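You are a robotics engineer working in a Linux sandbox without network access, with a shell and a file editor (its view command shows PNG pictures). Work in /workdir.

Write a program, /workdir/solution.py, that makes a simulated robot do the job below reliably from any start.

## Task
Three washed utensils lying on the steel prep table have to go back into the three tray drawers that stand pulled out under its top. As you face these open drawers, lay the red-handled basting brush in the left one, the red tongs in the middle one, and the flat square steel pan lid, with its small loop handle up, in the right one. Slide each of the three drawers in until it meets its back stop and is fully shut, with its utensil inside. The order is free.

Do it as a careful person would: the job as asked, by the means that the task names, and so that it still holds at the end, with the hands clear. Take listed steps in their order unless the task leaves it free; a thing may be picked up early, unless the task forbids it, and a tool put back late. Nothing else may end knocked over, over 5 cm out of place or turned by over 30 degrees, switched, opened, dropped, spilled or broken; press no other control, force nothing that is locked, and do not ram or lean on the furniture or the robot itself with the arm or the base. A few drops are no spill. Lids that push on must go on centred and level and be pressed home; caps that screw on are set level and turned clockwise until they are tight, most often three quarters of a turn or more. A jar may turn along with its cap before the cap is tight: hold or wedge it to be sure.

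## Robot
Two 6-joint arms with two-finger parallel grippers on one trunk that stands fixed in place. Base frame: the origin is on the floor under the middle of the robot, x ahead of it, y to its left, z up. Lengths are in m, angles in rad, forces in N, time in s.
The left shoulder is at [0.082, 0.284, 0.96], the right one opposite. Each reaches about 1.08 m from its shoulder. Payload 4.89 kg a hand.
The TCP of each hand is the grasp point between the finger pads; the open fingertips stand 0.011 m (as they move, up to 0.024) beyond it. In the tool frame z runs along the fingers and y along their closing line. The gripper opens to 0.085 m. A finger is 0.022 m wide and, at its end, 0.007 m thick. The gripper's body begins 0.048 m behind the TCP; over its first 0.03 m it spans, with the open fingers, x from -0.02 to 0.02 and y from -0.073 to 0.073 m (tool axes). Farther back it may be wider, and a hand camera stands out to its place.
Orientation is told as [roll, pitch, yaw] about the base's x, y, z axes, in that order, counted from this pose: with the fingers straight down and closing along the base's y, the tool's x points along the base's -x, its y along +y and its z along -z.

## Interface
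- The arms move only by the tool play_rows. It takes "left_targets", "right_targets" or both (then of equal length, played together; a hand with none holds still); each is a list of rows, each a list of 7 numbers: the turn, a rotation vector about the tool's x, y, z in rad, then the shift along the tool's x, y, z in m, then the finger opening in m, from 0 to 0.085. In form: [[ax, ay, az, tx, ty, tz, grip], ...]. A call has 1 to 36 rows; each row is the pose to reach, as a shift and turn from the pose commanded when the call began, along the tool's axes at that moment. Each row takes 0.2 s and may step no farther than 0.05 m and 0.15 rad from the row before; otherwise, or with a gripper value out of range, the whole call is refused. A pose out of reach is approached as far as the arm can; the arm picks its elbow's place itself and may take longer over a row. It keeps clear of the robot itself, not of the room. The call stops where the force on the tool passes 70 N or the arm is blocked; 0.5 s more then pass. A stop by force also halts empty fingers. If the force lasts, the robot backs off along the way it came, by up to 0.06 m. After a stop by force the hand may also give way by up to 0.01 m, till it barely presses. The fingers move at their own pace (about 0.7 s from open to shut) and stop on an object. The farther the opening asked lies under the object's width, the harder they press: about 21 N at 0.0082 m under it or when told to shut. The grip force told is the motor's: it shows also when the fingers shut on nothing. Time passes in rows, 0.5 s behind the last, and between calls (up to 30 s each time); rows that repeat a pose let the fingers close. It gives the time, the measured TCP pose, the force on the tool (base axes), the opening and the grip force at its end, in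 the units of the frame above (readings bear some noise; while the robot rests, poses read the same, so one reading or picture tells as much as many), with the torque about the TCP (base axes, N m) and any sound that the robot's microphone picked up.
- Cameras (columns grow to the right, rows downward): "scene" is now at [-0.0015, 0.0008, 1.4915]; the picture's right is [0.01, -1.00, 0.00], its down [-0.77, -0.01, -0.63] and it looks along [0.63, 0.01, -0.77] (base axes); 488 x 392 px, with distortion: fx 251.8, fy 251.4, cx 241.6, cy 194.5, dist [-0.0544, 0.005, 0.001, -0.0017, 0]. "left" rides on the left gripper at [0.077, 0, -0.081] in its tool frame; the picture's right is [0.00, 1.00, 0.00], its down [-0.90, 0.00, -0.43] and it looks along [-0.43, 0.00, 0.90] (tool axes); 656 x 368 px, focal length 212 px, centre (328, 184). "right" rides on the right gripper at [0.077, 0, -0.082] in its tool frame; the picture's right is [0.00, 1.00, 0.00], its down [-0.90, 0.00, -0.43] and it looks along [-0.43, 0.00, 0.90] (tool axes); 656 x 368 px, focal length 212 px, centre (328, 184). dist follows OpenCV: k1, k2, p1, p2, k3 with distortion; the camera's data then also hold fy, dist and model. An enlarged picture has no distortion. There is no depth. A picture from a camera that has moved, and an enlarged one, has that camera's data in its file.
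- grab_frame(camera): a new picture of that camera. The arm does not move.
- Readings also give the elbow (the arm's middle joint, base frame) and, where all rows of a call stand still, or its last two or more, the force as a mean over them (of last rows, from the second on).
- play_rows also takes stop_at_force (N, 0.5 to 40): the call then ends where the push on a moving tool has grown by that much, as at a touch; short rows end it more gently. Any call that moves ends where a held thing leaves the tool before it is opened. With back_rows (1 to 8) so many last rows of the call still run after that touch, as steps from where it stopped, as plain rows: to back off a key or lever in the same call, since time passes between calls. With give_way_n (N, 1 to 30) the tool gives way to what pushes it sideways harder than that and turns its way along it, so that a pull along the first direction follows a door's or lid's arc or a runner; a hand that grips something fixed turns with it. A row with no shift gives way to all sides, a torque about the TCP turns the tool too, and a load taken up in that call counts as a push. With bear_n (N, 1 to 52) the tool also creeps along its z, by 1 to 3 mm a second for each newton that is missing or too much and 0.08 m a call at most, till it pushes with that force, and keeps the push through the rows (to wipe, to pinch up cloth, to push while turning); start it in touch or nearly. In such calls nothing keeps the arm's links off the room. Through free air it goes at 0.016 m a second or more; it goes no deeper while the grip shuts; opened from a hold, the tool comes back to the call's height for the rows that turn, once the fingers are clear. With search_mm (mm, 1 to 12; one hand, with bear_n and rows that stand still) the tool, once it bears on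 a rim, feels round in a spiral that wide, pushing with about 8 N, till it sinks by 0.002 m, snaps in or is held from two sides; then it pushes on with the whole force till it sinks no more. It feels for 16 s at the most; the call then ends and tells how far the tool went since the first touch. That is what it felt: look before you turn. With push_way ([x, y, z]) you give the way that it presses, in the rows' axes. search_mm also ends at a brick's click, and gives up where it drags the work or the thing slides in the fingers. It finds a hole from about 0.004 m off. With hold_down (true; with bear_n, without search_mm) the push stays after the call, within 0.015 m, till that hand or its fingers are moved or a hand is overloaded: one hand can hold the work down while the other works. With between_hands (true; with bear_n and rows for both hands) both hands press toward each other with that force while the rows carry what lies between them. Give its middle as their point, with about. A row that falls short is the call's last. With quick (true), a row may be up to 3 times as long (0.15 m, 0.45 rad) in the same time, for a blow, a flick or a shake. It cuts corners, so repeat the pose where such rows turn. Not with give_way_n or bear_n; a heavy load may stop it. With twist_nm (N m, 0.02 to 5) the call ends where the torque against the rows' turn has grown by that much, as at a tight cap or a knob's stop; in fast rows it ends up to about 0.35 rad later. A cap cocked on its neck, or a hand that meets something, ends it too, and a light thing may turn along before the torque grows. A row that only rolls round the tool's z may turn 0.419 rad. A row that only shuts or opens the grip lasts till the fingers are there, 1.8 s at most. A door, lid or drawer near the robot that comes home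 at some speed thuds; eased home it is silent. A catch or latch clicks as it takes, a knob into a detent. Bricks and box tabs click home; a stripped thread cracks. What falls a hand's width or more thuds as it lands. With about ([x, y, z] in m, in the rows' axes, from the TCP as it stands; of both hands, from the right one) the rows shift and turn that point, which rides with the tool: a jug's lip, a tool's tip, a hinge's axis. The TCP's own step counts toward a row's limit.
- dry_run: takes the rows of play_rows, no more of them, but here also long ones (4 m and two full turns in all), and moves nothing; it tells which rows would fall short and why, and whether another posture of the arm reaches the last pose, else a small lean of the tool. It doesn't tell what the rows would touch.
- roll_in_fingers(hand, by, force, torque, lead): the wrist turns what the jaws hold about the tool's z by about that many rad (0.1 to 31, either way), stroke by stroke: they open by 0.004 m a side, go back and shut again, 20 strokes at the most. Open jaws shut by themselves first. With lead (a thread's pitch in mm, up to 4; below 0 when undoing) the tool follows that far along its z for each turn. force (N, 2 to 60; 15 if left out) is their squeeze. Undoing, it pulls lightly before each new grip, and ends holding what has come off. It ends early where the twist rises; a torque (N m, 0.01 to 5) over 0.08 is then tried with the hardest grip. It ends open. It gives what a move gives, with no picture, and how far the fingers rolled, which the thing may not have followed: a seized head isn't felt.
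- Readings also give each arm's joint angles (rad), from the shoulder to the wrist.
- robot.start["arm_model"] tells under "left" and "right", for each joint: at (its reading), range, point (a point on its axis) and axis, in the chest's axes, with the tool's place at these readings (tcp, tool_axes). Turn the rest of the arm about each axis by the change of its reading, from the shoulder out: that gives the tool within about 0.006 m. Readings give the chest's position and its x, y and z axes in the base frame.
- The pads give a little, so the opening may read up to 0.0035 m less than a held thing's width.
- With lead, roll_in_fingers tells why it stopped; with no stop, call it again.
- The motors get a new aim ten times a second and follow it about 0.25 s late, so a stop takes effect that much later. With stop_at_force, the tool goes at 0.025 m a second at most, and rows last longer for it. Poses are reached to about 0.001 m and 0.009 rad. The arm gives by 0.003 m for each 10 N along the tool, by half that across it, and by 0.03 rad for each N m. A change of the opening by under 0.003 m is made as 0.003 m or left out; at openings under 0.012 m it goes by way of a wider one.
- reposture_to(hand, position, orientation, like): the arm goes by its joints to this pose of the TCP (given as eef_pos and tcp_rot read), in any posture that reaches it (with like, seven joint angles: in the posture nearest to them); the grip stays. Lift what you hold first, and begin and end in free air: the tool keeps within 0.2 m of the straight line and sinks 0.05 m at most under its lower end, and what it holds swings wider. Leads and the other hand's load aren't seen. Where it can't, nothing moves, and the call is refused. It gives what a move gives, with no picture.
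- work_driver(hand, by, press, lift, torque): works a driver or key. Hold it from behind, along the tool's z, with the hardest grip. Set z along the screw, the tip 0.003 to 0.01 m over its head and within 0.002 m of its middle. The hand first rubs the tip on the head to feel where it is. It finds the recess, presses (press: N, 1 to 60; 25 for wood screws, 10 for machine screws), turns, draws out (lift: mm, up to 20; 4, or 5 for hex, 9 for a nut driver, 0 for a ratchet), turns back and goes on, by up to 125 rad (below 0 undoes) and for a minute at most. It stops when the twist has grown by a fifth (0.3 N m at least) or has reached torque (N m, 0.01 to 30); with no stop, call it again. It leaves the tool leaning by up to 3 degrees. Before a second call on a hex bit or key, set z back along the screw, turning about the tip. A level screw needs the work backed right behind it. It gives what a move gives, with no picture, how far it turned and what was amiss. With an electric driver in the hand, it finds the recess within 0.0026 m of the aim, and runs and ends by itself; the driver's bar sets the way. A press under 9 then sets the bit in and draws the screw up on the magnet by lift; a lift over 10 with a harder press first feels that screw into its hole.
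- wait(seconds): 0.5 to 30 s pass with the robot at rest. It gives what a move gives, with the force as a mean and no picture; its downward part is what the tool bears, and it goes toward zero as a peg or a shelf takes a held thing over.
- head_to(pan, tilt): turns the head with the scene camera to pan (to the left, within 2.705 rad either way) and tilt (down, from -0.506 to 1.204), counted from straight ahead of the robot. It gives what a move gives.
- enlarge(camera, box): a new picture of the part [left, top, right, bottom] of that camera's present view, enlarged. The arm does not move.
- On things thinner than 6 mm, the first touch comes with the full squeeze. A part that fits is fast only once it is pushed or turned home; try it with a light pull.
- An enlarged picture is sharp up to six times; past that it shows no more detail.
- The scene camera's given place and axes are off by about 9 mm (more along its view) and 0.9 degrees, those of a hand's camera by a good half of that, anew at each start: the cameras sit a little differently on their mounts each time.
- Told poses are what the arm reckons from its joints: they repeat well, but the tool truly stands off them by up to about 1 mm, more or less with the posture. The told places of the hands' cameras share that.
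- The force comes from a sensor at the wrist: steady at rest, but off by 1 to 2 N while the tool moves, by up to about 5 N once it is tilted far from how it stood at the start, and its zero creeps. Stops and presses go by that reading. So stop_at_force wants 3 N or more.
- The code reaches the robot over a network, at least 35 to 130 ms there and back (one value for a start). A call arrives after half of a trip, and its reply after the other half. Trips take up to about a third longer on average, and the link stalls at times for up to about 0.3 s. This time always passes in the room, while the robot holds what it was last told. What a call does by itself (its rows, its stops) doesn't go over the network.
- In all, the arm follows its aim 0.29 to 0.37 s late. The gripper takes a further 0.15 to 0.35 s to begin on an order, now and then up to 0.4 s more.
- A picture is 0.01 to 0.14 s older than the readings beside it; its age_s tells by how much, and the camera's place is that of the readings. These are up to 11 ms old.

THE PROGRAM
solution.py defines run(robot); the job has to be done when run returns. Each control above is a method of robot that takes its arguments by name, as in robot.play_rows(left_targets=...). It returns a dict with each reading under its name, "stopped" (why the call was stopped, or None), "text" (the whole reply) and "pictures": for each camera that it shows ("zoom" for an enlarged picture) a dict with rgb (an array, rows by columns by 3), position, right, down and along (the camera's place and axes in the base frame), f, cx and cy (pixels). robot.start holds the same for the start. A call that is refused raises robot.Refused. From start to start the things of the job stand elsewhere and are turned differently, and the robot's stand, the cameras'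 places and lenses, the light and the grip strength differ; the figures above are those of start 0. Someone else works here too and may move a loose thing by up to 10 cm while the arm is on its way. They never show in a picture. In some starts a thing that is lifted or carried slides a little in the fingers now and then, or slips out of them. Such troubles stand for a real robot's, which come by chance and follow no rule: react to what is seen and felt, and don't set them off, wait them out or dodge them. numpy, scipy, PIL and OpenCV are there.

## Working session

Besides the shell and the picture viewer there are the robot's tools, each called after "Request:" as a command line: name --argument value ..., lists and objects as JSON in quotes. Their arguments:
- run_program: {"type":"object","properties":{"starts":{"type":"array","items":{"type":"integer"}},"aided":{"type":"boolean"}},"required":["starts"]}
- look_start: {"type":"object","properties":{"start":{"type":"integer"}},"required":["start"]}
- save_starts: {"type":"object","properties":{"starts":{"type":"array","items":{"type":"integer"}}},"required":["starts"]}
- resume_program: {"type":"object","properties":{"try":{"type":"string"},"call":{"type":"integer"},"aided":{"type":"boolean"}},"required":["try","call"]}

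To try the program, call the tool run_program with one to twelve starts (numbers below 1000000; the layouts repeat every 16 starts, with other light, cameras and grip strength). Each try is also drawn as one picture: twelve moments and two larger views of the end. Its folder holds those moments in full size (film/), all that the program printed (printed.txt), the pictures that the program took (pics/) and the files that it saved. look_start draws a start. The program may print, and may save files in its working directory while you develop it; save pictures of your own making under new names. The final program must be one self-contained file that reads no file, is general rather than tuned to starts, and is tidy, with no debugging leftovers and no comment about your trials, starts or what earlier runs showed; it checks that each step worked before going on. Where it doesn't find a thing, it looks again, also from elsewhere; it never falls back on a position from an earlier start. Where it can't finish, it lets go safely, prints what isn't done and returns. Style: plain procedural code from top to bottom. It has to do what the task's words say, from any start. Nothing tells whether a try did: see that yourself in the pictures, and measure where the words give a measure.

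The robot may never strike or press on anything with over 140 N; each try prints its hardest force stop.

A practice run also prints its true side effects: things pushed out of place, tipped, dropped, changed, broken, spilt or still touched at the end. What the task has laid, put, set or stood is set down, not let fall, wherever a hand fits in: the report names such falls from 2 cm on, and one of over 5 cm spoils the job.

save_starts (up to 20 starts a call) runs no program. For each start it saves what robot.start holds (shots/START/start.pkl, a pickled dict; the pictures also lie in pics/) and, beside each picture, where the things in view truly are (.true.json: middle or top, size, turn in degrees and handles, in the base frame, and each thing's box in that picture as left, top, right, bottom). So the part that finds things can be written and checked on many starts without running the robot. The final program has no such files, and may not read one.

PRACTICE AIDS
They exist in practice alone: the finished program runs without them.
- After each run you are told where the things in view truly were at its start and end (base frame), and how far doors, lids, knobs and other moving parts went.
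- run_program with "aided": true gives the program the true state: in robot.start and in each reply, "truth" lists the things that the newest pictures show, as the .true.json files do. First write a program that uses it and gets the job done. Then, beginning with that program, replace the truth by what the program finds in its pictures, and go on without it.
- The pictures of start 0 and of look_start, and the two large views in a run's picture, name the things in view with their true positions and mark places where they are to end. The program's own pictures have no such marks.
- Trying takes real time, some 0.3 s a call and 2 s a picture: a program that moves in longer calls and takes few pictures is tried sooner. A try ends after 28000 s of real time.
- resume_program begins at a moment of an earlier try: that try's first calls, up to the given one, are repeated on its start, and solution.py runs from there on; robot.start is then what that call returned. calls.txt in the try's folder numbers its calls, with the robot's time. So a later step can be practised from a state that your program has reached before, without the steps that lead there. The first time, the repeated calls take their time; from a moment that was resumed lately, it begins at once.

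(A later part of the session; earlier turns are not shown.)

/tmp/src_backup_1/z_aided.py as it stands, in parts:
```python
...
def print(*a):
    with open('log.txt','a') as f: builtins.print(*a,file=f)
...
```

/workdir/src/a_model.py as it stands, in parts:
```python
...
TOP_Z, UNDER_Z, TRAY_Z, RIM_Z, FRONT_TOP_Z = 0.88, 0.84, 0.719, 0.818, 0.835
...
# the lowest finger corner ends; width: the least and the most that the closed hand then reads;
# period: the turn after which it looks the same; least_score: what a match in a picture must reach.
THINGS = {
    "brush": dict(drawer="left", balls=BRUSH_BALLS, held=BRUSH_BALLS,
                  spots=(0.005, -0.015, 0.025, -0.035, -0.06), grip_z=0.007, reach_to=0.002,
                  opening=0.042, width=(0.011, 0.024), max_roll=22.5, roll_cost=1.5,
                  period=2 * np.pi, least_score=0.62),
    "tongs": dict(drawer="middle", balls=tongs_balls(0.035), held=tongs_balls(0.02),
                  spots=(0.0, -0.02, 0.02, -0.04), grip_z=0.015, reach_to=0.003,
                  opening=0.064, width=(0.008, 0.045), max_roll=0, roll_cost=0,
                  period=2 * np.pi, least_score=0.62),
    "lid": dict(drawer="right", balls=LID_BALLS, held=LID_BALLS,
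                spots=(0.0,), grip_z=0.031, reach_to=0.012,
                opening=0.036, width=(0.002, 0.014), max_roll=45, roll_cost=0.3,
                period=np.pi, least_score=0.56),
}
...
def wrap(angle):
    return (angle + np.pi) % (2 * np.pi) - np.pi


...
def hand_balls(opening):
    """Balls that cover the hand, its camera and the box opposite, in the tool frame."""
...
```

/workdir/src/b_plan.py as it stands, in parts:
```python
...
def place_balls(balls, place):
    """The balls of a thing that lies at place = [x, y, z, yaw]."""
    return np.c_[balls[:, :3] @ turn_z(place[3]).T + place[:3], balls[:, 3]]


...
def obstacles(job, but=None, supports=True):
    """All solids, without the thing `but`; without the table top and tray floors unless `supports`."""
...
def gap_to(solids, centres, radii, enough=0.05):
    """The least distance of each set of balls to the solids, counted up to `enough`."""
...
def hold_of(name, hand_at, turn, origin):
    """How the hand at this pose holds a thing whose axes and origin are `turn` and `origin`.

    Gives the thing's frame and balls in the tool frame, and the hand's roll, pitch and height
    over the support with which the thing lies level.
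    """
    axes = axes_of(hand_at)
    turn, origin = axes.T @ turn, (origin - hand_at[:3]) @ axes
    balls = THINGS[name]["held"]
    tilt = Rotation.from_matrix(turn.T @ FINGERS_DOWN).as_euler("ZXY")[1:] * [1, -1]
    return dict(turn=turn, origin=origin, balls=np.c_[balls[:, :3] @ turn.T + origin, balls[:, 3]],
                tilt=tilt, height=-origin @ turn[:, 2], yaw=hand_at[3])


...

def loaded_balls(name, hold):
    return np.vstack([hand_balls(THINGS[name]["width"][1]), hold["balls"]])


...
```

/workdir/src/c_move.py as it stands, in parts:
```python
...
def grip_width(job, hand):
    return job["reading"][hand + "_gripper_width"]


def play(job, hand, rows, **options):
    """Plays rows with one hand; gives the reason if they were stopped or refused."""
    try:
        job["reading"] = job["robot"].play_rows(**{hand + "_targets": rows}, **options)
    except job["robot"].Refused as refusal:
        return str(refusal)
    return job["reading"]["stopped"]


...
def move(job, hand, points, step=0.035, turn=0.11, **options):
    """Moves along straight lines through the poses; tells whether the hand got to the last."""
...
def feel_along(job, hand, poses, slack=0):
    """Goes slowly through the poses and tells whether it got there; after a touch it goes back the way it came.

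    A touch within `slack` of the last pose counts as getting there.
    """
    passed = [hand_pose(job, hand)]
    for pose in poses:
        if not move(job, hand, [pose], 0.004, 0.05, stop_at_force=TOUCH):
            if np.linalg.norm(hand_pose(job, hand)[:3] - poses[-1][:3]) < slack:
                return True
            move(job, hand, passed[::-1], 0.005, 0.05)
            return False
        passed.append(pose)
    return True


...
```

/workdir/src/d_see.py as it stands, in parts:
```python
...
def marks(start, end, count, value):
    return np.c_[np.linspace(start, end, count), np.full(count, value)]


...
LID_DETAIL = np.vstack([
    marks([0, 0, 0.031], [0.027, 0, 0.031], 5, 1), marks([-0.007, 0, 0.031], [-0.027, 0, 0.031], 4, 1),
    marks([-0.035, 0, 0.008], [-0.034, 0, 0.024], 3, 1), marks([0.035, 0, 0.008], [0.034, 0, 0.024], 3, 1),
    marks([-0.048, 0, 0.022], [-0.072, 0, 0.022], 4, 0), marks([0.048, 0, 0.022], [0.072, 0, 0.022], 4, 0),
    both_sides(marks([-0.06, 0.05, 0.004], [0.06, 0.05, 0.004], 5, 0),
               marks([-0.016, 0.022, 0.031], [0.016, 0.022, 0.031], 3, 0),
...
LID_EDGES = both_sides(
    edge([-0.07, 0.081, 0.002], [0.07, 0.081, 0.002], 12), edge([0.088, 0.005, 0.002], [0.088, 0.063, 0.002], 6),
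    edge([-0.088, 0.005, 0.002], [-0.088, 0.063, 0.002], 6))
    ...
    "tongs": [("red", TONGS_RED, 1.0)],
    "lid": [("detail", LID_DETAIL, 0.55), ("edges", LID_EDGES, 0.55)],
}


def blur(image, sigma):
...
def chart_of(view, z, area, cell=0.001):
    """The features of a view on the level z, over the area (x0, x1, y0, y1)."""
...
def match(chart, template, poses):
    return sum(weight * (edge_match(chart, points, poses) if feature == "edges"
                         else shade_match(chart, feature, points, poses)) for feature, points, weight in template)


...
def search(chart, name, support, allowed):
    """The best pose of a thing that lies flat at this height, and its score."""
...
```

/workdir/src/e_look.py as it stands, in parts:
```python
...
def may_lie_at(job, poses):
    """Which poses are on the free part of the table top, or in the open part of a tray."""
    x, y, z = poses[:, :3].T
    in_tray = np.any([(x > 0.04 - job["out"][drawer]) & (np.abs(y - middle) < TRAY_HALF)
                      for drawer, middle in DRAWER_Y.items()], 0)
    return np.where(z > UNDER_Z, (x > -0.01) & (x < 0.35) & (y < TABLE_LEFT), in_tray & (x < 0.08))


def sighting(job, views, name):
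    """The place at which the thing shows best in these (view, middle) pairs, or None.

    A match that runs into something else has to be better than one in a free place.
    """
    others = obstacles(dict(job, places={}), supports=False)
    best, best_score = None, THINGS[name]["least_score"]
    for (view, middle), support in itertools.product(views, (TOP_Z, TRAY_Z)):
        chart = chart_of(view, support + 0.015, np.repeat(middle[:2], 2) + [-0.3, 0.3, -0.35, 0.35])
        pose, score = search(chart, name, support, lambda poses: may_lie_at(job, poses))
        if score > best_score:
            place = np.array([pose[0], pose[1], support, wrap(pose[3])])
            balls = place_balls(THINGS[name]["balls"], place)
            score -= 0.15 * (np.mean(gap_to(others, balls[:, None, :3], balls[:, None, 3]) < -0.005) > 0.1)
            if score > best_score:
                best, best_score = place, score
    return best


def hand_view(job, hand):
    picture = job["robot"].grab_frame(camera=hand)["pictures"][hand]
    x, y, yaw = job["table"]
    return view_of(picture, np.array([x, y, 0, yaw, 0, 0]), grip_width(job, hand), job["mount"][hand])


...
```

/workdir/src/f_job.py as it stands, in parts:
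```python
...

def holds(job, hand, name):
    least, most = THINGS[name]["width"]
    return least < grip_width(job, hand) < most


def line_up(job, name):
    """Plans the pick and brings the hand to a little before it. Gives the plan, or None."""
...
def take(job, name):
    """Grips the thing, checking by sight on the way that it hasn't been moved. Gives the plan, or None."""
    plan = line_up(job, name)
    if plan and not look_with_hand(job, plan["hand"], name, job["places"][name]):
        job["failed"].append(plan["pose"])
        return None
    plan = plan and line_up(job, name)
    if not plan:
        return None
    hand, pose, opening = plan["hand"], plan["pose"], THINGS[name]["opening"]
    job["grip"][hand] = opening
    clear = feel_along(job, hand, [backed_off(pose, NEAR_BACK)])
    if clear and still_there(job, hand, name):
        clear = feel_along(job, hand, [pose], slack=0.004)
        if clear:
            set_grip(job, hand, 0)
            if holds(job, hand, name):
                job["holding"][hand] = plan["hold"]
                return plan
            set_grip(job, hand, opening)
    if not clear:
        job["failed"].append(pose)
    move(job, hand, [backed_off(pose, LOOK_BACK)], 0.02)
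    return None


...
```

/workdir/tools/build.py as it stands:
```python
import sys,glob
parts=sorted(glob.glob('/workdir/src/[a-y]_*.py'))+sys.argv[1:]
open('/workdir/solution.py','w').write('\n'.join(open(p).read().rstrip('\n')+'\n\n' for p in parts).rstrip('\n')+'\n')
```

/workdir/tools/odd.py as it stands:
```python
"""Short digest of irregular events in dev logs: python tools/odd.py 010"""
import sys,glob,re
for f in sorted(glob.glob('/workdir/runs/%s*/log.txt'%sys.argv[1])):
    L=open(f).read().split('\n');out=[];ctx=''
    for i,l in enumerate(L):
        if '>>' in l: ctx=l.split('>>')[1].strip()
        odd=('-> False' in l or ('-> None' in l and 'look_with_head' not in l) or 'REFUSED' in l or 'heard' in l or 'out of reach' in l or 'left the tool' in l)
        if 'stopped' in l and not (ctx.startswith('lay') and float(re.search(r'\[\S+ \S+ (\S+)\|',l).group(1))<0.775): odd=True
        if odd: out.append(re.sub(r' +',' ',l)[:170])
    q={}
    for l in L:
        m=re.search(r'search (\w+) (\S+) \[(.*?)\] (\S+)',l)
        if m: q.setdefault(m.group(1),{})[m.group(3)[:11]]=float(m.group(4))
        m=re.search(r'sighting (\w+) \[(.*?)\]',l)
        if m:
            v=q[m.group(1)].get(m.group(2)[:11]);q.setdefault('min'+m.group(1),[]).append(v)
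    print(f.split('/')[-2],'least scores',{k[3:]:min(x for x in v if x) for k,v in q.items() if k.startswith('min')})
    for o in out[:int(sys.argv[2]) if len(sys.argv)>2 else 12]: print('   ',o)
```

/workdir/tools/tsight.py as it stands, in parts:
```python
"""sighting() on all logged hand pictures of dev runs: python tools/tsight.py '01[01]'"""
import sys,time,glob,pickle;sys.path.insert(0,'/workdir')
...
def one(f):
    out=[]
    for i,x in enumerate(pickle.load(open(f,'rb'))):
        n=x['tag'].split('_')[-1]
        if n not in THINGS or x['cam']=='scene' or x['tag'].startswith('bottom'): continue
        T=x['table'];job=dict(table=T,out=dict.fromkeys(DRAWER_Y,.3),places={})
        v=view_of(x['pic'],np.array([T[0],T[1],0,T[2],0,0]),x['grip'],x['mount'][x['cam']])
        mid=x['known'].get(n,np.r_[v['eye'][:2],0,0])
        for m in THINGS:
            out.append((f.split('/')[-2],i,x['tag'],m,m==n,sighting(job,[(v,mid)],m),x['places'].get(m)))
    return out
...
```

```bash
cd /workdir && python - <<'E'
def sub(f,a,b):
    s=open(f).read();assert s.count(a)==1,(f,a,s.count(a));open(f,'w').write(s.replace(a,b))
s=open('src/e_look.py').read()
i=s.index('def sighting');j=s.index('def hand_view')
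s=s[:i]+'''def sighting(job, views, name):
    """The place at which the thing shows best in these (view, middle) pairs, or None.

    A match where the thing was last known counts for more, one that runs into something else for less.
    """
    others, known = obstacles(job, name, supports=False), job["places"].get(name)
    best, best_score = None, LEAST_SCORE
    for (view, middle), support in itertools.product(views, (TOP_Z, TRAY_Z)):
        chart = chart_of(view, support + 0.015, np.repeat(middle[:2], 2) + [-0.3, 0.3, -0.35, 0.35])
        pose, score = search(chart, name, support, lambda poses: may_lie_at(job, poses))
        if pose is None:
            continue
        place = np.array([pose[0], pose[1], support, wrap(pose[3])])
        balls = place_balls(THINGS[name]["balls"], place)
        if np.mean(gap_to(others, balls[:, None, :3], balls[:, None, 3]) < -0.003) > 0.1:
            score -= 0.15
        if known is not None and np.linalg.norm(known[:3] - place[:3]) < 0.01:
            score += 0.1
        if score > best_score:
            best, best_score = place, score
    return best


'''+s[j:]
open('src/e_look.py','w').write(s)
sub('src/a_model.py','''# period: the turn after which it looks the same; least_score: what a match in a picture must reach.''','''# period: the turn after which it looks the same.''')
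sub('src/a_model.py','''roll_cost=1.5,
                  period=2 * np.pi, least_score=0.62),''','''roll_cost=1.5, period=2 * np.pi),''')
sub('src/a_model.py','''roll_cost=0,
                  period=2 * np.pi, least_score=0.62),''','''roll_cost=0, period=2 * np.pi),''')
sub('src/a_model.py','''roll_cost=0.3,
                period=np.pi, least_score=0.56),''','''roll_cost=0.3, period=np.pi),''')
sub('src/d_see.py','''    "lid": [("detail", LID_DETAIL, 0.55), ("edges", LID_EDGES, 0.55)],
}
''','''    "lid": [("detail", LID_DETAIL, 0.55), ("edges", LID_EDGES, 0.55)],
}
LEAST_SCORE = 0.63   # of a match that counts as a sighting
''')
sub('tools/tsight.py',"places={})","places=x['known'])")
E
python tools/build.py && time python tools/tsight.py '01[01]'; grep -h "look_with_head" -B12 runs/01[01]*/log.txt | grep "search lid 0.88" | awk '{print $NF}' | sort -n | tail -20 | tr '\n' ' '
```

```text
no truth 011_start27 9 find_thing_brush brush True [-0.137  0.376  0.719 -0.139] None
no truth 011_start27 10 take_brush brush True [-0.132  0.378  0.719 -0.145] None
no truth 011_start27 11 still_there_brush brush True [-0.139  0.378  0.719 -0.147] None
miss 011_start27 19 still_there_lid [ 0.109 -0.482  0.88   1.676]
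miss 011_start40 7 still_there_brush [0.125 0.427 0.88  0.017]
219 ok of 561
0.61 0.61 0.61 0.62 0.62 0.62 0.68 0.69 0.71 0.71 0.72 0.75 0.77 0.77 0.78 0.81 0.82 0.84 0.87 0.90 
real	2m20.296s
user	4m2.017s
sys	0m9.160s
```

```bash
cd /workdir && python tools/build.py src/z_log.py
```

```text
(no output)
```

Request:
run_program --starts '[28,18,21,34]' --aided true

```text
start 28: the program ran to its end; ended at 305 s after 119 calls; force stops 0; side effects: none; picture: runs/012_start28/film.png
truly, at the start (base frame, m): basting brush middle [0.931, 0.458, 0.887], turned -9.0 degrees; tool drawer tray top [0.8, 0.536, 0.719], turned -90.0 degrees; tool drawer middle [0.704, 0.535, 0.753], slid to 0.3 (shut 0.0, open 0.368); tongs middle [1.011, 0.621, 0.895], turned -151.0 degrees; scoop drawer tray top [0.8, 0.079, 0.719], turned -90.0 degrees; scoop drawer middle [0.704, 0.078, 0.753], slid to 0.3 (shut 0.0, open 0.368); sixth-size pan lid middle [0.95, -0.324, 0.898], turned 82.0 degrees; lid drawer tray top [0.8, -0.378, 0.719], turned -90.0 degrees; lid drawer middle [0.704, -0.379, 0.753], slid to 0.3 (shut 0.0, open 0.368); spinner crank middle [0.885, -0.113, 1.114], turned to -0.0 degrees (shut 0.0, open 360.0); mug middle [0.93, 0.334, 0.926], turned -90.0 degrees; scraper middle [0.79, 0.386, 0.729], turned 0.0 degrees
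truly, at the end (base frame, m): basting brush middle [1.029, 0.495, 0.726], turned 0.0 degrees; tool drawer middle [1.004, 0.535, 0.753], slid to -0.0 (shut 0.0, open 0.368); tongs middle [1.037, 0.059, 0.734], turned -161.0 degrees; scoop drawer middle [1.004, 0.078, 0.753], slid to -0.0 (shut 0.0, open 0.368); sixth-size pan lid middle [1.013, -0.376, 0.737], turned 90.0 degrees; lid drawer middle [1.004, -0.379, 0.753], slid to -0.0 (shut 0.0, open 0.368)
truly, parts that move: tool drawer slides from 0 (shut) to 368 (open) mm: 300 at the start, -0 to 300 on the way, -0 at the end; scoop drawer slides from 0 (shut) to 368 (open) mm: 300 at the start, -0 to 300 on the way, -0 at the end; lid drawer slides from 0 (shut) to 368 (open) mm: 300 at the start, -0 to 300 on the way, -0 at the end; spinner crank turns from 0 (shut) to 360 (open) degrees: -0 at the start, -0 to -0 on the way, -0 at the end; microwave power dial turns from 0 (shut) to 180 (open) degrees: 180 at the start, 180 to 180 on the way, 180 at the end; microwave timer dial turns from 0 (shut) to 300 (open) degrees: 0 at the start, 0 to 0 on the way, 0 at the end; microwave door turns from 0 (shut) to 100 (open) degrees: 0 at the start, 0 to 0 on the way, -0 at the end; microwave turntable turns from 0 (shut) to 90 (open) degrees: 0 at the start, 0 to 0 on the way, 0 at the end
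The utensils are in their drawers, and these are shut.

start 18: the program ran to its end; ended at 332 s after 120 calls; force stops 0; side effects: none; picture: runs/012_start18/film.png
truly, at the start (base frame, m): basting brush middle [0.904, 0.124, 0.887], turned -9.0 degrees; tool drawer tray top [0.8, 0.236, 0.719], turned -90.0 degrees; tool drawer middle [0.704, 0.235, 0.753], slid to 0.3 (shut 0.0, open 0.368); tongs middle [0.998, 0.311, 0.895], turned -164.0 degrees; scoop drawer tray top [0.8, -0.221, 0.719], turned -90.0 degrees; scoop drawer middle [0.704, -0.222, 0.753], slid to 0.3 (shut 0.0, open 0.368); sixth-size pan lid middle [0.919, -0.71, 0.898], turned 176.0 degrees; lid drawer tray top [0.8, -0.678, 0.719], turned -90.0 degrees; lid drawer middle [0.704, -0.679, 0.753], slid to 0.3 (shut 0.0, open 0.368); spinner crank middle [0.885, -0.413, 1.114], turned to -0.0 degrees (shut 0.0, open 360.0)
truly, at the end (base frame, m): tool drawer middle [1.004, 0.235, 0.753], slid to -0.0 (shut 0.0, open 0.368); tongs middle [1.054, -0.214, 0.734], turned -180.0 degrees; scoop drawer middle [1.004, -0.222, 0.753], slid to -0.0 (shut 0.0, open 0.368); sixth-size pan lid middle [1.035, -0.677, 0.737], turned -180.0 degrees; lid drawer middle [1.004, -0.679, 0.753], slid to -0.0 (shut 0.0, open 0.368)
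truly, parts that move: tool drawer slides from 0 (shut) to 368 (open) mm: 300 at the start, -0 to 300 on the way, -0 at the end; scoop drawer slides from 0 (shut) to 368 (open) mm: 300 at the start, -0 to 300 on the way, -0 at the end; lid drawer slides from 0 (shut) to 368 (open) mm: 300 at the start, -0 to 300 on the way, -0 at the end; spinner crank turns from 0 (shut) to 360 (open) degrees: -0 at the start, -0 to -0 on the way, -0 at the end; microwave power dial turns from 0 (shut) to 180 (open) degrees: 180 at the start, 180 to 180 on the way, 180 at the end; microwave timer dial turns from 0 (shut) to 300 (open) degrees: 0 at the start, 0 to 0 on the way, 0 at the end; microwave door turns from 0 (shut) to 100 (open) degrees: 0 at the start, 0 to 0 on the way, -0 at the end; microwave turntable turns from 0 (shut) to 90 (open) degrees: 0 at the start, 0 to 0 on the way, 0 at the end
The utensils are in their drawers, and these are shut.

start 21: the program ran to its end; ended at 322 s after 126 calls; force stops 0; side effects: none; picture: runs/012_start21/film.png
truly, at the start (base frame, m): basting brush middle [0.955, 0.338, 0.887], turned -5.0 degrees; tool drawer tray top [0.85, 0.385, 0.719], turned -90.0 degrees; tool drawer middle [0.754, 0.385, 0.753], slid to 0.3 (shut 0.0, open 0.368); tongs middle [1.035, 0.464, 0.895], turned 0.0 degrees; scoop drawer tray top [0.85, -0.072, 0.719], turned -90.0 degrees; scoop drawer middle [0.754, -0.072, 0.753], slid to 0.3 (shut 0.0, open 0.368); sixth-size pan lid middle [1.0, -0.528, 0.898], turned 52.0 degrees; lid drawer tray top [0.85, -0.529, 0.719], turned -90.0 degrees; lid drawer middle [0.754, -0.529, 0.753], slid to 0.3 (shut 0.0, open 0.368); spinner crank middle [0.935, -0.263, 1.114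], turned to -0.0 degrees (shut 0.0, open 360.0); salad spinner middle [1.012, -0.22, 0.985], turned -90.0 degrees
truly, at the end (base frame, m): tool drawer middle [1.054, 0.385, 0.753], slid to -0.0 (shut 0.0, open 0.368); tongs middle [1.093, -0.072, 0.734], turned 9.0 degrees; scoop drawer middle [1.054, -0.072, 0.753], slid to -0.0 (shut 0.0, open 0.368); sixth-size pan lid middle [1.058, -0.522, 0.737], turned 89.0 degrees; lid drawer middle [1.054, -0.529, 0.753], slid to -0.0 (shut 0.0, open 0.368)
truly, parts that move: tool drawer slides from 0 (shut) to 368 (open) mm: 300 at the start, -0 to 300 on the way, -0 at the end; scoop drawer slides from 0 (shut) to 368 (open) mm: 300 at the start, -0 to 300 on the way, -0 at the end; lid drawer slides from 0 (shut) to 368 (open) mm: 300 at the start, -0 to 300 on the way, -0 at the end; spinner crank turns from 0 (shut) to 360 (open) degrees: -0 at the start, -0 to -0 on the way, -0 at the end; microwave power dial turns from 0 (shut) to 180 (open) degrees: 180 at the start, 180 to 180 on the way, 180 at the end; microwave timer dial turns from 0 (shut) to 300 (open) degrees: 0 at the start, 0 to 0 on the way, 0 at the end; microwave door turns from 0 (shut) to 100 (open) degrees: 0 at the start, 0 to 0 on the way, 0 at the end; microwave turntable turns from 0 (shut) to 90 (open) degrees: 0 at the start, 0 to 0 on the way, 0 at the end
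The utensils are in their drawers, and these are shut.

start 34: the program ran to its end; ended at 386 s after 156 calls; force stops 0; side effects: none; picture: runs/012_start34/film.png
truly, at the start (base frame, m): basting brush middle [0.904, 0.124, 0.887], turned -9.0 degrees; tool drawer tray top [0.8, 0.235, 0.719], turned -90.0 degrees; tool drawer middle [0.704, 0.235, 0.753], slid to 0.3 (shut 0.0, open 0.368); tongs middle [0.998, 0.311, 0.895], turned -164.0 degrees; scoop drawer tray top [0.8, -0.222, 0.719], turned -90.0 degrees; scoop drawer middle [0.704, -0.222, 0.753], slid to 0.3 (shut 0.0, open 0.368); sixth-size pan lid middle [0.919, -0.71, 0.898], turned 176.0 degrees; lid drawer tray top [0.8, -0.679, 0.719], turned -90.0 degrees; lid drawer middle [0.704, -0.679, 0.753], slid to 0.3 (shut 0.0, open 0.368); spinner crank middle [0.885, -0.413, 1.114], turned to -0.0 degrees (shut 0.0, open 360.0)
truly, at the end (base frame, m): tool drawer middle [1.004, 0.235, 0.753], slid to -0.0 (shut 0.0, open 0.368); tongs middle [1.048, -0.217, 0.734], turned -180.0 degrees; scoop drawer middle [1.004, -0.222, 0.753], slid to -0.0 (shut 0.0, open 0.368); sixth-size pan lid middle [1.034, -0.679, 0.737], turned -180.0 degrees; lid drawer middle [1.004, -0.679, 0.753], slid to -0.0 (shut 0.0, open 0.368)
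truly, parts that move: tool drawer slides from 0 (shut) to 368 (open) mm: 300 at the start, -0 to 300 on the way, -0 at the end; scoop drawer slides from 0 (shut) to 368 (open) mm: 300 at the start, -0 to 300 on the way, -0 at the end; lid drawer slides from 0 (shut) to 368 (open) mm: 300 at the start, -0 to 300 on the way, -0 at the end; spinner crank turns from 0 (shut) to 360 (open) degrees: -0 at the start, -0 to -0 on the way, -0 at the end; microwave power dial turns from 0 (shut) to 180 (open) degrees: 180 at the start, 180 to 180 on the way, 180 at the end; microwave timer dial turns from 0 (shut) to 300 (open) degrees: 0 at the start, 0 to 0 on the way, 0 at the end; microwave door turns from 0 (shut) to 100 (open) degrees: 0 at the start, 0 to 0 on the way, -0 at the end; microwave turntable turns from 0 (shut) to 90 (open) degrees: 0 at the start, 0 to 0 on the way, 0 at the end
The utensils are in their drawers, and these are shut.
```

```bash
cd /workdir; python tools/odd.py 012 14; awk 'length>120' solution.py | head -30 | cut -c1-140
```

```text
012_start18 least scores {'brush': 0.71, 'tongs': 0.68, 'lid': 0.6}
012_start21 least scores {'brush': 0.79, 'tongs': 0.7, 'lid': 0.57}
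012_start28 least scores {'brush': 0.72, 'tongs': 0.69, 'lid': 0.71}
012_start34 least scores {'brush': 0.53, 'tongs': 0.73, 'lid': 0.61}
     171.6 r 14 rows [0.080 -0.487 0.940| -4 -0 10] w0.0000 [-1. -0.2 0.5] stopped in row 1 (right hand): the held thing left the tool; the commanded 
     175.9 << lay lid -> False (0.0s)
     199.6 r 4 rows [0.086 -0.489 0.940| -4 0 10] w0.0000 [-0.5 -0.3 0.3] 6 stopped in row 4 (right hand): the held thing left the tool; the commanded 
     206.3 << lay lid -> False (0.0s)
    marks([-0.03, 0.004, 0.007], [-0.1, 0.004, 0.006], 5, 1), marks([-0.015, 0.004, 0.008], [0.037, 0.004, 0.009], 4, 1),
    marks([-0.115, 0.003, 0.006], [-0.11, 0.003, 0.006], 2, 1), marks([0.045, 0.003, 0.009], [0.05, 0.003, 0.009], 2, 1),
    marks([-0.111, 0.021, 0.007], [0.04, 0.021, 0.007], 7, 0), marks([-0.123, 0.003, 0.006], [-0.137, 0.003, 0.006], 3, 0),
    marks([0.082, 0.005, 0.012], [0.115, 0.005, 0.012], 3, 1), marks([0.082, 0.016, 0.012], [0.115, 0.016, 0.012], 3, 1),
    scores = np.concatenate([match(soft, template[:1], part) for part in np.array_split(poses, len(poses) // 20000 + 1)])
    print("Not done: " + "; ".join(undone) + "." if undone else "The utensils are in their drawers, and these are shut.")
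        _D.append(dict(tag=_T.get('tag','?'),cam=cam,zoom=key=='zoom',pic=r['pictures'][key],truth=r.get('truth'),places=P,table=job['table'
            mount=dict(job['mount']),known={k:v.copy() for k,v in job['places'].items()},grip=job['reading'].get(cam+'_gripper_width'),readi
        _log('     %s %2d rows'%(h[0],len(k[h+'_targets'])),_fp(hand_pose(job,h)),'w%.4f'%grip_width(job,h),np.round(hand_force(job,h),1),k.
        if name in('find_thing','take','still_there','survey_drawers','look_with_head','find_table'): _T['tag']='_'.join([name]+[x for x in 
_wrap('pick_plan',lambda p:p and '%s cost %.2f total %.2f lay %s'%(_fp(p['pose']),p['cost'],p['total'],_fp(p['lay'][-1])))
    p=_sighting(job,views,name);_log('   sighting',name,_pl(p),'pic',len(_D)-1,'truth',_pl(_T['P'].get(name)),_T.get('tilt'+name));return p
        n=_T['tag'].split('_')[-1];_T['tag']='bottom_'+n;_log('   bottom');sighting(job,[(hand_view(job,hand),job['places'][n])],n)
```

View /workdir/runs/012_start28/film.png

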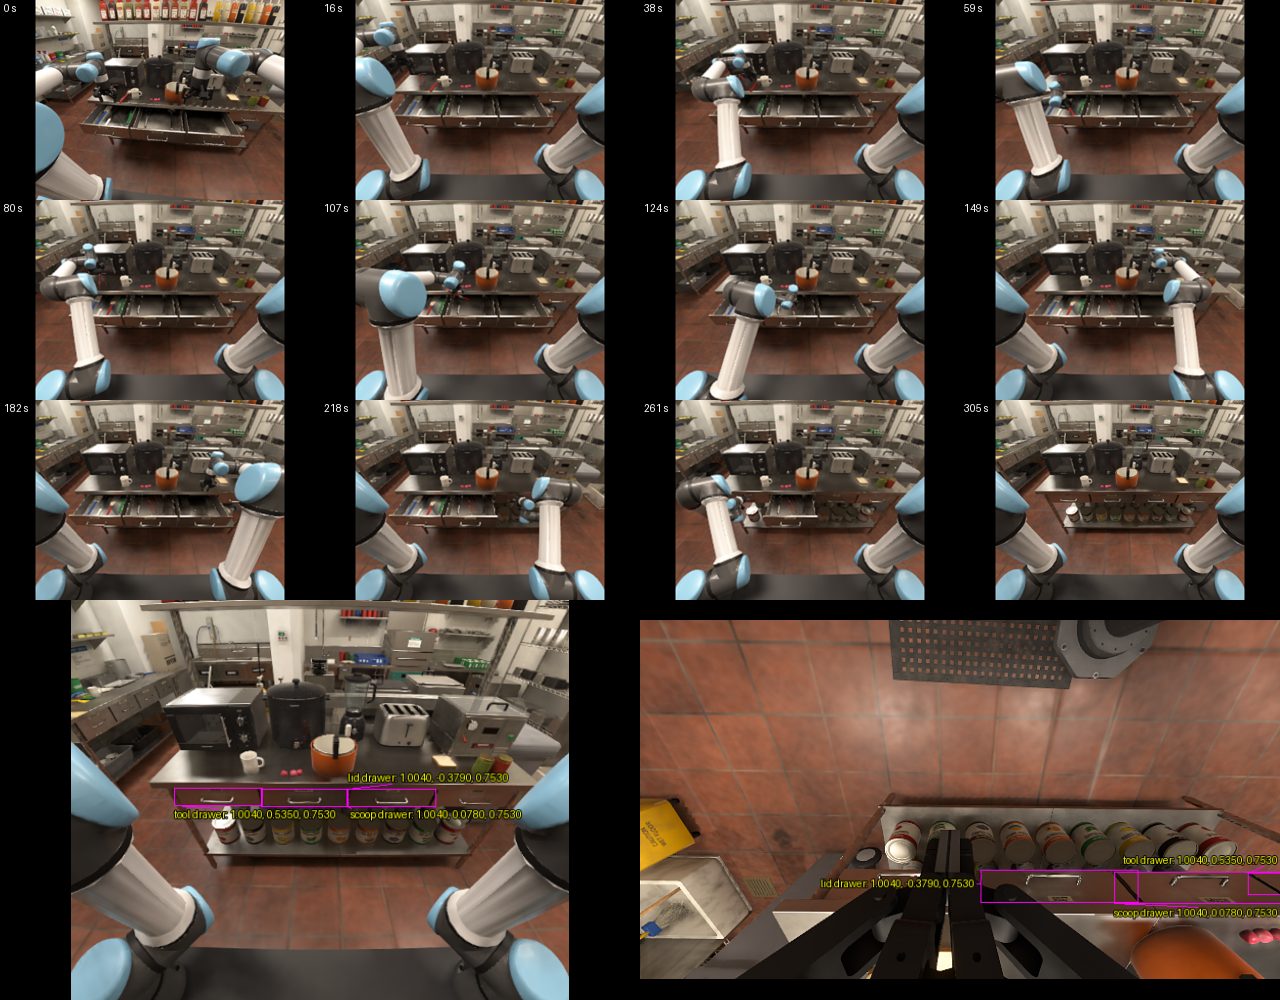

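```bash
cd /workdir && awk '$1>150 && $1<270' runs/012_start34/log.txt | grep -v "find_way" | cut -c1-200; grep -n "0.53" runs/012_start34/log.txt | grep search -A1
```

```text
 154.7      r 20 rows [0.065 -0.493 1.037|  -3   0  10] w0.0852 [-0.7 -0.1  0.3]   
 154.7       search lid 0.88 [0.087 -0.487 0.880| 176] 0.91
 154.7       search lid 0.719 [0.013 -0.571 0.717|  84] 0.51
 154.7    sighting lid [0.087 -0.487 0.880| 176] pic 14 truth [0.089 -0.488 0.880| 176] 0
 154.7    pick_plan lid right -> [0.086 -0.487 0.919|  -4   0  10] cost 0.18 total 0.20 lay [-0.100 -0.457 0.758|  -0   0  10] (0.3s)
 157.5      r  1 rows [0.065 -0.486 1.036|  -4   0  10] w0.0852 [-0.5  0.5  0.4]   
 162.2      r 20 rows [0.079 -0.487 0.958|  -4  -0  10] w0.0364 [-0.4  0.1  0.4] 6  
 162.2       search lid 0.88 [0.088 -0.487 0.879|  -3] 0.78
 162.2    sighting lid [0.088 -0.487 0.880|  -3] pic 15 truth [0.089 -0.488 0.880| 176] 0
 162.2    still_there right lid -> True (0.5s)
 165.6      r 10 rows [0.085 -0.487 0.919|  -4  -0  10] w0.0364 [-1.1 -0.3  0. ] 6  
 165.6    bottom
 165.6       search lid 0.88 [0.088 -0.487 0.880| 177] 0.66
 165.6       search lid 0.719 [0.011 -0.671 0.720| 103] 0.50
 165.6    sighting lid [0.088 -0.487 0.880| 177] pic 16 truth [0.089 -0.488 0.880| 176] 0
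 168.2      r  3 rows [0.085 -0.488 0.919|  -4  -0  10] w0.0076 [-0.  -0.3  0. ]   
 168.2 << take lid -> True (2.1s)
 168.2 >> lay lid
 169.4      r  2 rows [0.087 -0.488 0.924|  -4   0  10] w0.0076 [-0.1  0.1 -1.6]   
 170.9      r  4 rows [0.085 -0.488 0.939|  -4  -0  10] w0.0028 [-1.1  0.1  0.1] 6  
 171.6      r 14 rows [0.080 -0.487 0.940|  -4  -0  10] w0.0000 [-1.  -0.2  0.5]  stopped in row 1 (right hand): the held thing left the tool; the commanded  
 173.6      r  3 rows [0.080 -0.487 0.940|  -4  -0  10] w0.0360 [-0.5  0.   0.2]   
 175.9      r  5 rows [0.073 -0.486 0.980|  -4  -0  10] w0.0360 [-0.6  0.2  0. ] 12  
 175.9    let_go lid [0.082 -0.487 0.880| 176]
 175.9 << lay lid -> False (0.0s)
 175.9 >> find_thing lid
 177.8      r  5 rows [0.017 -0.488 1.143|  -0  -0  15] w0.0360 [-0.9 -0.1 -0.4]   
 179.9      r  3 rows [0.017 -0.488 1.144|  -0   0  15] w0.0852 [-0.8 -0.5 -0.2]   
 179.9       search lid 0.88 [0.086 -0.489 0.880| 175] 0.87
 179.9       search lid 0.719 [-0.046 -0.269 0.719| 179] 0.58
 179.9    sighting lid [0.086 -0.489 0.880| 175] pic 17 truth [0.089 -0.489 0.880| 176] 0
 179.9 << find_thing lid -> True (0.6s)
 179.9 >> take lid
 179.9    pick_plan lid right -> [0.084 -0.489 0.919|  -5   0  10] cost 0.18 total 0.20 lay [-0.100 -0.457 0.758|  -0   0  10] (0.3s)
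 183.1      r  3 rows [0.063 -0.488 1.038|  -5   0  10] w0.0852 [-0.8  0.   0.3]   
 183.1       search lid 0.88 [0.087 -0.488 0.879|  -4] 0.89
 183.1    sighting lid [0.087 -0.488 0.880|  -4] pic 18 truth [0.089 -0.489 0.880| 176] 0
 183.1    pick_plan lid right -> [0.086 -0.488 0.919|  -4   0  10] cost 0.18 total 0.20 lay [-0.100 -0.457 0.758|  -0   0  10] (0.3s)
 185.1      r  1 rows [0.065 -0.486 1.037|  -4   0  10] w0.0852 [-0.8 -0.4 -0.4]   
 190.7      r 20 rows [0.080 -0.488 0.957|  -4  -0  10] w0.0364 [-0.8  0.2  0. ] 6  
 190.7       search lid 0.88 [0.087 -0.488 0.879| 176] 0.78
 190.7    sighting lid [0.087 -0.488 0.880| 176] pic 19 truth [0.089 -0.489 0.880| 176] 0
 190.7    still_there right lid -> True (0.5s)
 194.2      r 10 rows [0.086 -0.488 0.919|  -4   0  10] w0.0364 [-0.2 -0.6  0.6] 6  
 194.2    bottom
 194.2       search lid 0.88 [0.087 -0.488 0.880| 177] 0.61
 194.2    sighting lid [0.087 -0.488 0.880| 177] pic 20 truth [0.089 -0.489 0.880| 176] 0
 196.7      r  3 rows [0.086 -0.488 0.919|  -4   0  10] w0.0076 [-0.8 -0.2  0.4]   
 196.7 << take lid -> True (2.1s)
 196.7 >> lay lid
 197.8      r  2 rows [0.086 -0.488 0.924|  -4   0  10] w0.0076 [-0.8  0.3 -1.3]   
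 199.6      r  4 rows [0.086 -0.489 0.940|  -4   0  10] w0.0000 [-0.5 -0.3  0.3] 6 stopped in row 4 (right hand): the held thing left the tool; the commanded  
 201.1      r  4 rows [0.086 -0.489 0.939|  -4  -0  10] w0.0000 [-1.8 -1.4 23. ]   
 204.0      r  3 rows [0.087 -0.488 0.939|  -4  -0  10] w0.0360 [-0.5 -0.5  0.4]   
 206.3      r  4 rows [0.079 -0.487 0.963|  -4   0  10] w0.0360 [-0.6  0.3  0. ] 12  
 206.3    let_go lid [0.088 -0.489 0.880|  -4]
 206.3 << lay lid -> False (0.0s)
 206.3 >> find_thing lid
 208.2      r  5 rows [0.022 -0.489 1.144|  -0  -0  15] w0.0360 [-0.4  0.5  0.5]   
 210.2      r  3 rows [0.022 -0.489 1.144|  -0   0  15] w0.0852 [-0.5  0.6  0. ]   
 210.2       search lid 0.88 [0.088 -0.490 0.880| 177] 0.88
 210.2       search lid 0.719 [-0.049 -0.270 0.721|  -1] 0.55
 210.2    sighting lid [0.088 -0.490 0.880| 177] pic 21 truth [0.091 -0.491 0.880| 176] 0
 210.2 << find_thing lid -> True (0.6s)
 210.2 >> take lid
 210.2    pick_plan lid right -> [0.086 -0.490 0.919|  -3   0  10] cost 0.18 total 0.20 lay [-0.100 -0.457 0.758|  -0   0  10] (0.3s)
 212.6      r  3 rows [0.066 -0.489 1.036|  -2   0  10] w0.0852 [-0.2  0.4  0.1]   
 212.6       search lid 0.88 [0.088 -0.491 0.881| 175] 0.87
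 212.6    sighting lid [0.088 -0.491 0.880| 175] pic 22 truth [0.091 -0.491 0.880| 176] 0
 212.6    pick_plan lid right -> [0.087 -0.490 0.919|  -5   0  10] cost 0.18 total 0.20 lay [-0.100 -0.457 0.758|  -0   0  10] (0.3s)
 214.6      r  1 rows [0.067 -0.489 1.038|  -5   0  10] w0.0852 [-0.6 -0.5 -0.2]   
 219.5      r 21 rows [0.080 -0.489 0.958|  -4   0  10] w0.0368 [-0.6  0.3  0.5] 6  
 219.5       search lid 0.88 [0.089 -0.491 0.880|  -3] 0.77
 219.5       search lid 0.719 [0.014 -0.572 0.719|  80] 0.51
 219.5    sighting lid [0.089 -0.491 0.880|  -3] pic 23 truth [0.091 -0.491 0.880| 176] 0
 219.5    still_there right lid -> True (0.5s)
 222.9      r 10 rows [0.086 -0.490 0.918|  -4   0  10] w0.0364 [-1.   0.2  0.5] 6  
 222.9    bottom
 222.9       search lid 0.88 [0.088 -0.490 0.880| 177] 0.66
 222.9       search lid 0.719 [0.011 -0.562 0.718|  80] 0.50
 222.9    sighting lid [0.088 -0.490 0.880| 177] pic 24 truth [0.091 -0.491 0.880| 176] 0
 225.5      r  3 rows [0.086 -0.491 0.918|  -4   0  10] w0.0076 [-0.1  0.4  0.4]   
 225.5 << take lid -> True (2.1s)
 225.5 >> lay lid
 226.6      r  2 rows [0.087 -0.491 0.923|  -4   0  10] w0.0076 [-0.7 -0.4 -1.5]   
 228.2      r  4 rows [0.087 -0.491 0.940|  -4   0  10] w0.0076 [-0.7 -0.7 -1.7] 6  
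 231.7      r 14 rows [-0.121 -0.456 0.929|  -0  -0  10] w0.0076 [-0.7 -0.2 -1.2]   
 238.9      r 32 rows [-0.119 -0.458 0.802|  -0  -0  10] w0.0076 [-0.8  0.  -1.4] 6  
 240.6      r  5 rows [-0.100 -0.457 0.801|   0  -0  10] w0.0076 [-1.   0.1 -1.6] 6  
 244.0      r 13 rows [-0.099 -0.457 0.757|   0  -0  10] w0.0076 [0.  0.5 0. ] 6 stopped in row 13 (right hand): the force on the tool changed by as much as 
 245.8      r  3 rows [-0.100 -0.457 0.757|   0  -0  10] w0.0356 [-0.4 -0.1  0.2]   
 248.1      r  4 rows [-0.106 -0.457 0.796|   0  -0  10] w0.0356 [-0.6 -0.5 -0.3] 12  
 248.1    let_go lid [-0.098 -0.457 0.719|-180]
 248.1 << lay lid -> True (0.0s)
 248.1 >> find_thing lid
 249.9      r  5 rows [-0.092 -0.457 0.991|  -0   0  -0] w0.0356 [-0.5  0.  -0.8]   
 252.0      r  3 rows [-0.092 -0.457 0.991|  -0   0  -0] w0.0848 [-1.   0.  -0.5]   
 252.0       search lid 0.719 [-0.097 -0.458 0.718|  -0] 0.91
 252.0    sighting lid [-0.097 -0.458 0.719|  -0] pic 25 truth [-0.096 -0.457 0.719|-180] 0
 252.0 << find_thing lid -> True (0.5s)
 252.0 << put_away lid -> True (8.1s)
 252.0 >> shut_drawer right
 255.5      r  8 rows [-0.320 -0.457 0.885|  -0  -0  45] w0.0848 [-0.8 -0.4 -1.2]   
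 258.0      r  3 rows [-0.321 -0.456 0.884|  -0  -0  45] w0.0000 [-1.3 -0.4 -1.1]   
 263.0      r 21 rows [-0.321 -0.457 0.804|  -0   0  45] w0.0000 [-0.6 -0.9 -1. ] 6  
 267.3      r 18 rows [-0.241 -0.457 0.802|   0   0  48] w0.0000 [-9.2  0.7 -1. ] 40  
48:  38.2       search brush 0.88 [0.074 0.347 0.880| 352] 0.53
82:  88.0      l  1 rows [0.145 0.539 1.022|  17  -0  20] w0.0852 [-0.2  0.8  0.1]   
```

```bash
cd /workdir && python - <<'E'
def sub(f,a,b,n=1):
    s=open(f).read();assert s.count(a)==n,(f,a,s.count(a));open(f,'w').write(s.replace(a,b))
sub('src/a_model.py','width=(0.002, 0.014)','width=(0.004, 0.014)')
sub('src/b_plan.py','''    Gives the thing's frame and balls in the tool frame, and the hand's roll, pitch and height
    over the support with which the thing lies level.''','''    Gives the thing's frame and balls in the tool frame, the hand's roll, pitch and height over
    the support with which the thing lies level, and the range of the grip's width.''')
sub('src/b_plan.py','''height=-origin @ turn[:, 2], yaw=hand_at[3])''','''height=-origin @ turn[:, 2], yaw=hand_at[3], width=THINGS[name]["width"])''')
sub('src/b_plan.py','''def loaded_balls(name, hold):
    return np.vstack([hand_balls(THINGS[name]["width"][1]), hold["balls"]])''','''def loaded_balls(hold):
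    return np.vstack([hand_balls(hold["width"][1]), hold["balls"]])''')
s=open('src/b_plan.py').read().replace('loaded_balls(name, hold)','loaded_balls(hold)');open('src/b_plan.py','w').write(s)
sub('src/c_move.py','''def play(job, hand, rows, **options):''','''def holds(job, hand):
    """Tells whether the fingers still have what they were shut on."""
    hold = job["holding"][hand]
    return hold is not None and hold["width"][0] < grip_width(job, hand) < hold["width"][1]


def play(job, hand, rows, **options):''')
sub('src/c_move.py','''    A touch within `slack` of the last pose counts as getting there.
''','''    A touch within `slack` of the last pose counts as getting there. A hand that has lost its load stays.
''')
sub('src/c_move.py','''            move(job, hand, passed[::-1], 0.005, 0.05)
''','''            if job["holding"][hand] is None or holds(job, hand):
                move(job, hand, passed[::-1], 0.005, 0.05)
''')
sub('src/f_job.py','''def holds(job, hand, name):
    least, most = THINGS[name]["width"]
    return least < grip_width(job, hand) < most


''','')
sub('src/f_job.py','''            if holds(job, hand, name):
                job["holding"][hand] = plan["hold"]
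                return plan
''','''            job["holding"][hand] = plan["hold"]
            if holds(job, hand):
                return plan
            job["holding"][hand] = None
''')
s=open('src/f_job.py').read().replace('holds(job, hand, name)','holds(job, hand)');open('src/f_job.py','w').write(s)
sub('src/f_job.py','''    print("Not done: " + "; ".join(undone) + "." if undone else "The utensils are in their drawers, and these are shut.")''','''    print(f"Not done: {'; '.join(undone)}." if undone else "The utensils are in their drawers, and these are shut.")''')
sub('src/d_see.py','''    marks([-0.03, 0.004, 0.007], [-0.1, 0.004, 0.006], 5, 1), marks([-0.015, 0.004, 0.008], [0.037, 0.004, 0.009], 4, 1),
    marks([-0.115, 0.003, 0.006], [-0.11, 0.003, 0.006], 2, 1), marks([0.045, 0.003, 0.009], [0.05, 0.003, 0.009], 2, 1),
    marks([-0.111, 0.021, 0.007], [0.04, 0.021, 0.007], 7, 0), marks([-0.123, 0.003, 0.006], [-0.137, 0.003, 0.006], 3, 0),
    marks([0.057, 0.003, 0.012], [0.063, 0.003, 0.012], 2, 0), marks([0.08, 0.004, 0.012], [0.115, 0.012, 0.012], 3, 0))
''','''    marks([-0.03, 0.004, 0.007], [-0.1, 0.004, 0.006], 5, 1),
    marks([-0.015, 0.004, 0.008], [0.037, 0.004, 0.009], 4, 1),
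    marks([-0.115, 0.003, 0.006], [-0.11, 0.003, 0.006], 2, 1),
    marks([0.045, 0.003, 0.009], [0.05, 0.003, 0.009], 2, 1),
    marks([-0.111, 0.021, 0.007], [0.04, 0.021, 0.007], 7, 0),
    marks([-0.123, 0.003, 0.006], [-0.137, 0.003, 0.006], 3, 0),
    marks([0.057, 0.003, 0.012], [0.063, 0.003, 0.012], 2, 0),
    marks([0.08, 0.004, 0.012], [0.115, 0.012, 0.012], 3, 0))
''')
sub('src/d_see.py','''    marks([0.082, 0.005, 0.012], [0.115, 0.005, 0.012], 3, 1), marks([0.082, 0.016, 0.012], [0.115, 0.016, 0.012], 3, 1),
    marks([0.07, 0.005, 0.014], [0.07, 0.016, 0.014], 2, 0), marks([0.082, 0.034, 0.007], [0.115, 0.034, 0.007], 3, 0),
''','''    marks([0.082, 0.005, 0.012], [0.115, 0.005, 0.012], 3, 1),
    marks([0.082, 0.016, 0.012], [0.115, 0.016, 0.012], 3, 1),
    marks([0.07, 0.005, 0.014], [0.07, 0.016, 0.014], 2, 0),
    marks([0.082, 0.034, 0.007], [0.115, 0.034, 0.007], 3, 0),
''')
sub('src/d_see.py','''    scores = np.concatenate([match(soft, template[:1], part) for part in np.array_split(poses, len(poses) // 20000 + 1)])
''','''    parts = np.array_split(poses, len(poses) // 20000 + 1)
    scores = np.concatenate([match(soft, template[:1], part) for part in parts])
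''')
E
python tools/build.py; awk 'length>120' solution.py; python - <<'E'
import ast,re
s=open('/workdir/solution.py').read();t=ast.parse(s)
names=[n.name for n in t.body if isinstance(n,ast.FunctionDef)]
for n in t.body:
    if isinstance(n,ast.Assign):
        for x in ast.walk(n.targets[0]):
            if isinstance(x,ast.Name): names.append(x.id)
print([n for n in names if len(re.findall(r'\b'+n+r'\b',s))<2], len(s.split('\n')))
E
python -m pyflakes solution.py 2>&1 | head; sed -n '/^def line_up/,$p' solution.py
```

```text
['run'] 1205
python3.13: No module named pyflakes
def line_up(job, name):
    """Plans the pick and brings the hand to a little before it. Gives the plan, or None."""
    for hand in hands_for(job, job["places"][name]):
        plan = pick_plan(job, name, hand)
        if plan and bring(job, hand, backed_off(plan["pose"], LOOK_BACK), OPEN):
            return plan
        if plan:
            job["failed"].append(plan["pose"])
    return None


def take(job, name):
    """Grips the thing, checking by sight on the way that it hasn't been moved. Gives the plan, or None."""
    plan = line_up(job, name)
    if plan and not look_with_hand(job, plan["hand"], name, job["places"][name]):
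        job["failed"].append(plan["pose"])
        return None
    plan = plan and line_up(job, name)
    if not plan:
        return None
    hand, pose, opening = plan["hand"], plan["pose"], THINGS[name]["opening"]
    job["grip"][hand] = opening
    clear = feel_along(job, hand, [backed_off(pose, NEAR_BACK)])
    if clear and still_there(job, hand, name):
        clear = feel_along(job, hand, [pose], slack=0.004)
        if clear:
            set_grip(job, hand, 0)
            job["holding"][hand] = plan["hold"]
            if holds(job, hand):
                return plan
            job["holding"][hand] = None
            set_grip(job, hand, opening)
    if not clear:
        job["failed"].append(pose)
    move(job, hand, [backed_off(pose, LOOK_BACK)], 0.02)
    return None


def let_go(job, hand, name):
    """Opens the hand, draws it back, and notes where the thing is to be looked for."""
    pose, hold = hand_pose(job, hand), job["holding"][hand]
    x, y, z = carried(pose, hold["origin"][None])[0]
    length = axes_of(pose) @ hold["turn"][:, 0]
    job["places"][name] = np.array([x, y, TOP_Z if x > 0 and z > UNDER_Z else TRAY_Z, np.arctan2(length[1], length[0])])
    job["holding"][hand] = None
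    set_grip(job, hand, THINGS[name]["opening"])
    move(job, hand, [backed_off(pose, NEAR_BACK)], 0.01, stop_at_force=TOUCH_ON_THE_WAY)


def carry_to_tray(job, name, plan):
    """Takes the lifted thing down to the floor of its tray, by another way if one is barred."""
    hand, way = plan["hand"], plan["lay"]
    for _ in range(3):
        over_tray = len(way) == 2 or travel(job, hand, way[0], name)
        if over_tray and holds(job, hand) and feel_along(job, hand, [*way[-3:-1], raised(way[-1], -0.008)], 0.02):
            return holds(job, hand)
        if not holds(job, hand):
            return False
        job["failed"] += way[1:]
        other = lay_plan(job, name, hand, plan["hold"])
        if not other:
            return False
        way = other[1]
    return False


def lay(job, name, plan):
    """Sets the gripped thing down in its tray or, failing that, where it lay. Tells whether it is in the tray."""
    hand = plan["hand"]
    lifted = move(job, hand, plan["out"][:1], 0.004) and feel_along(job, hand, plan["out"][1:])
    arrived = lifted and carry_to_tray(job, name, plan)
    if not arrived and holds(job, hand):
        job["failed"].append(plan["pose"])
        if lifted and travel(job, hand, plan["out"][-1], name):
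            feel_along(job, hand, plan["out"][-2::-1])
        lowest = hand_pose(job, hand)
        lowest[2] = TRAY_Z + plan["hold"]["height"] - 0.008
        if holds(job, hand):
            move(job, hand, [lowest], 0.004, stop_at_force=TOUCH)
    let_go(job, hand, name)
    return arrived


def in_its_drawer(job, name):
    return name in job["places"] and drawer_at(job["places"][name]) == THINGS[name]["drawer"]


def put_away(job, name):
    """Tries till the thing has been set down in its drawer; tells whether it has."""
    for _ in range(6):
        plan = take(job, name) if name in job["places"] else None
        set_down = plan and lay(job, name, plan)
        seen = find_thing(job, name)
        if set_down and in_its_drawer(job, name):
            return True
        if not seen:
            job["places"].pop(name, None)
            return False
    return False


def shut_drawer(job, drawer):
    """Pushes a drawer in with the shut fingertips till its back stop is felt; tells whether it is shut."""
    plan = push_plan(job, drawer)
    if not plan:
        return False
    hand, poses = plan
    if not bring(job, hand, raised(poses[0], 0.08), 0) or not feel_along(job, hand, poses[:1]):
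        return False
    at_stop = False
    if move(job, hand, poses[1:4], 0.005, stop_at_force=40) and move(job, hand, poses[4:], 0.005, stop_at_force=25):
        sliding = hand_force(job, hand)[0]
        for _ in range(20):
            move(job, hand, [hand_pose(job, hand) + [0.002, 0, 0, 0, 0, 0]], 0.0011)
            at_stop = hand_force(job, hand)[0] < sliding - 12
            if at_stop:
                break
    pose = hand_pose(job, hand)
    job["out"][drawer] = max(SHUT_FRONT_X - carried(pose, finger_corners(0))[:, 0].max(), 0)
    move(job, hand, [pose - [0.08, 0, 0, 0, 0, 0]], 0.02)
    return at_stop and job["out"][drawer] < 0.012


def run(robot):
    job = dict(robot=robot, reading=robot.start, table=np.zeros(3), out=dict.fromkeys(DRAWER_Y, DRAWER_OUT),
               places={}, failed=[], holding=dict.fromkeys(HANDS), grip=dict.fromkeys(HANDS, OPEN),
               mount=dict.fromkeys(HANDS, np.zeros(3)))
    if not find_table(job):
        print("Not done: the table with its open drawers was not found.")
        return

    waiting = list(THINGS)
    for _ in range(2):
        waiting = [name for name in waiting if not put_away(job, name)]

    undone = [f"the {name} could not be set down in the {THINGS[name]['drawer']} drawer" for name in waiting]
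    for name in ("lid", "brush", "tongs"):
        drawer = THINGS[name]["drawer"]
        if not (in_its_drawer(job, name) and (shut_drawer(job, drawer) or shut_drawer(job, drawer))):
            undone.append(f"the {drawer} drawer is not shut")

    for hand in HANDS:
        park(job, hand)
    print(f"Not done: {'; '.join(undone)}." if undone else "The utensils are in their drawers, and these are shut.")
```

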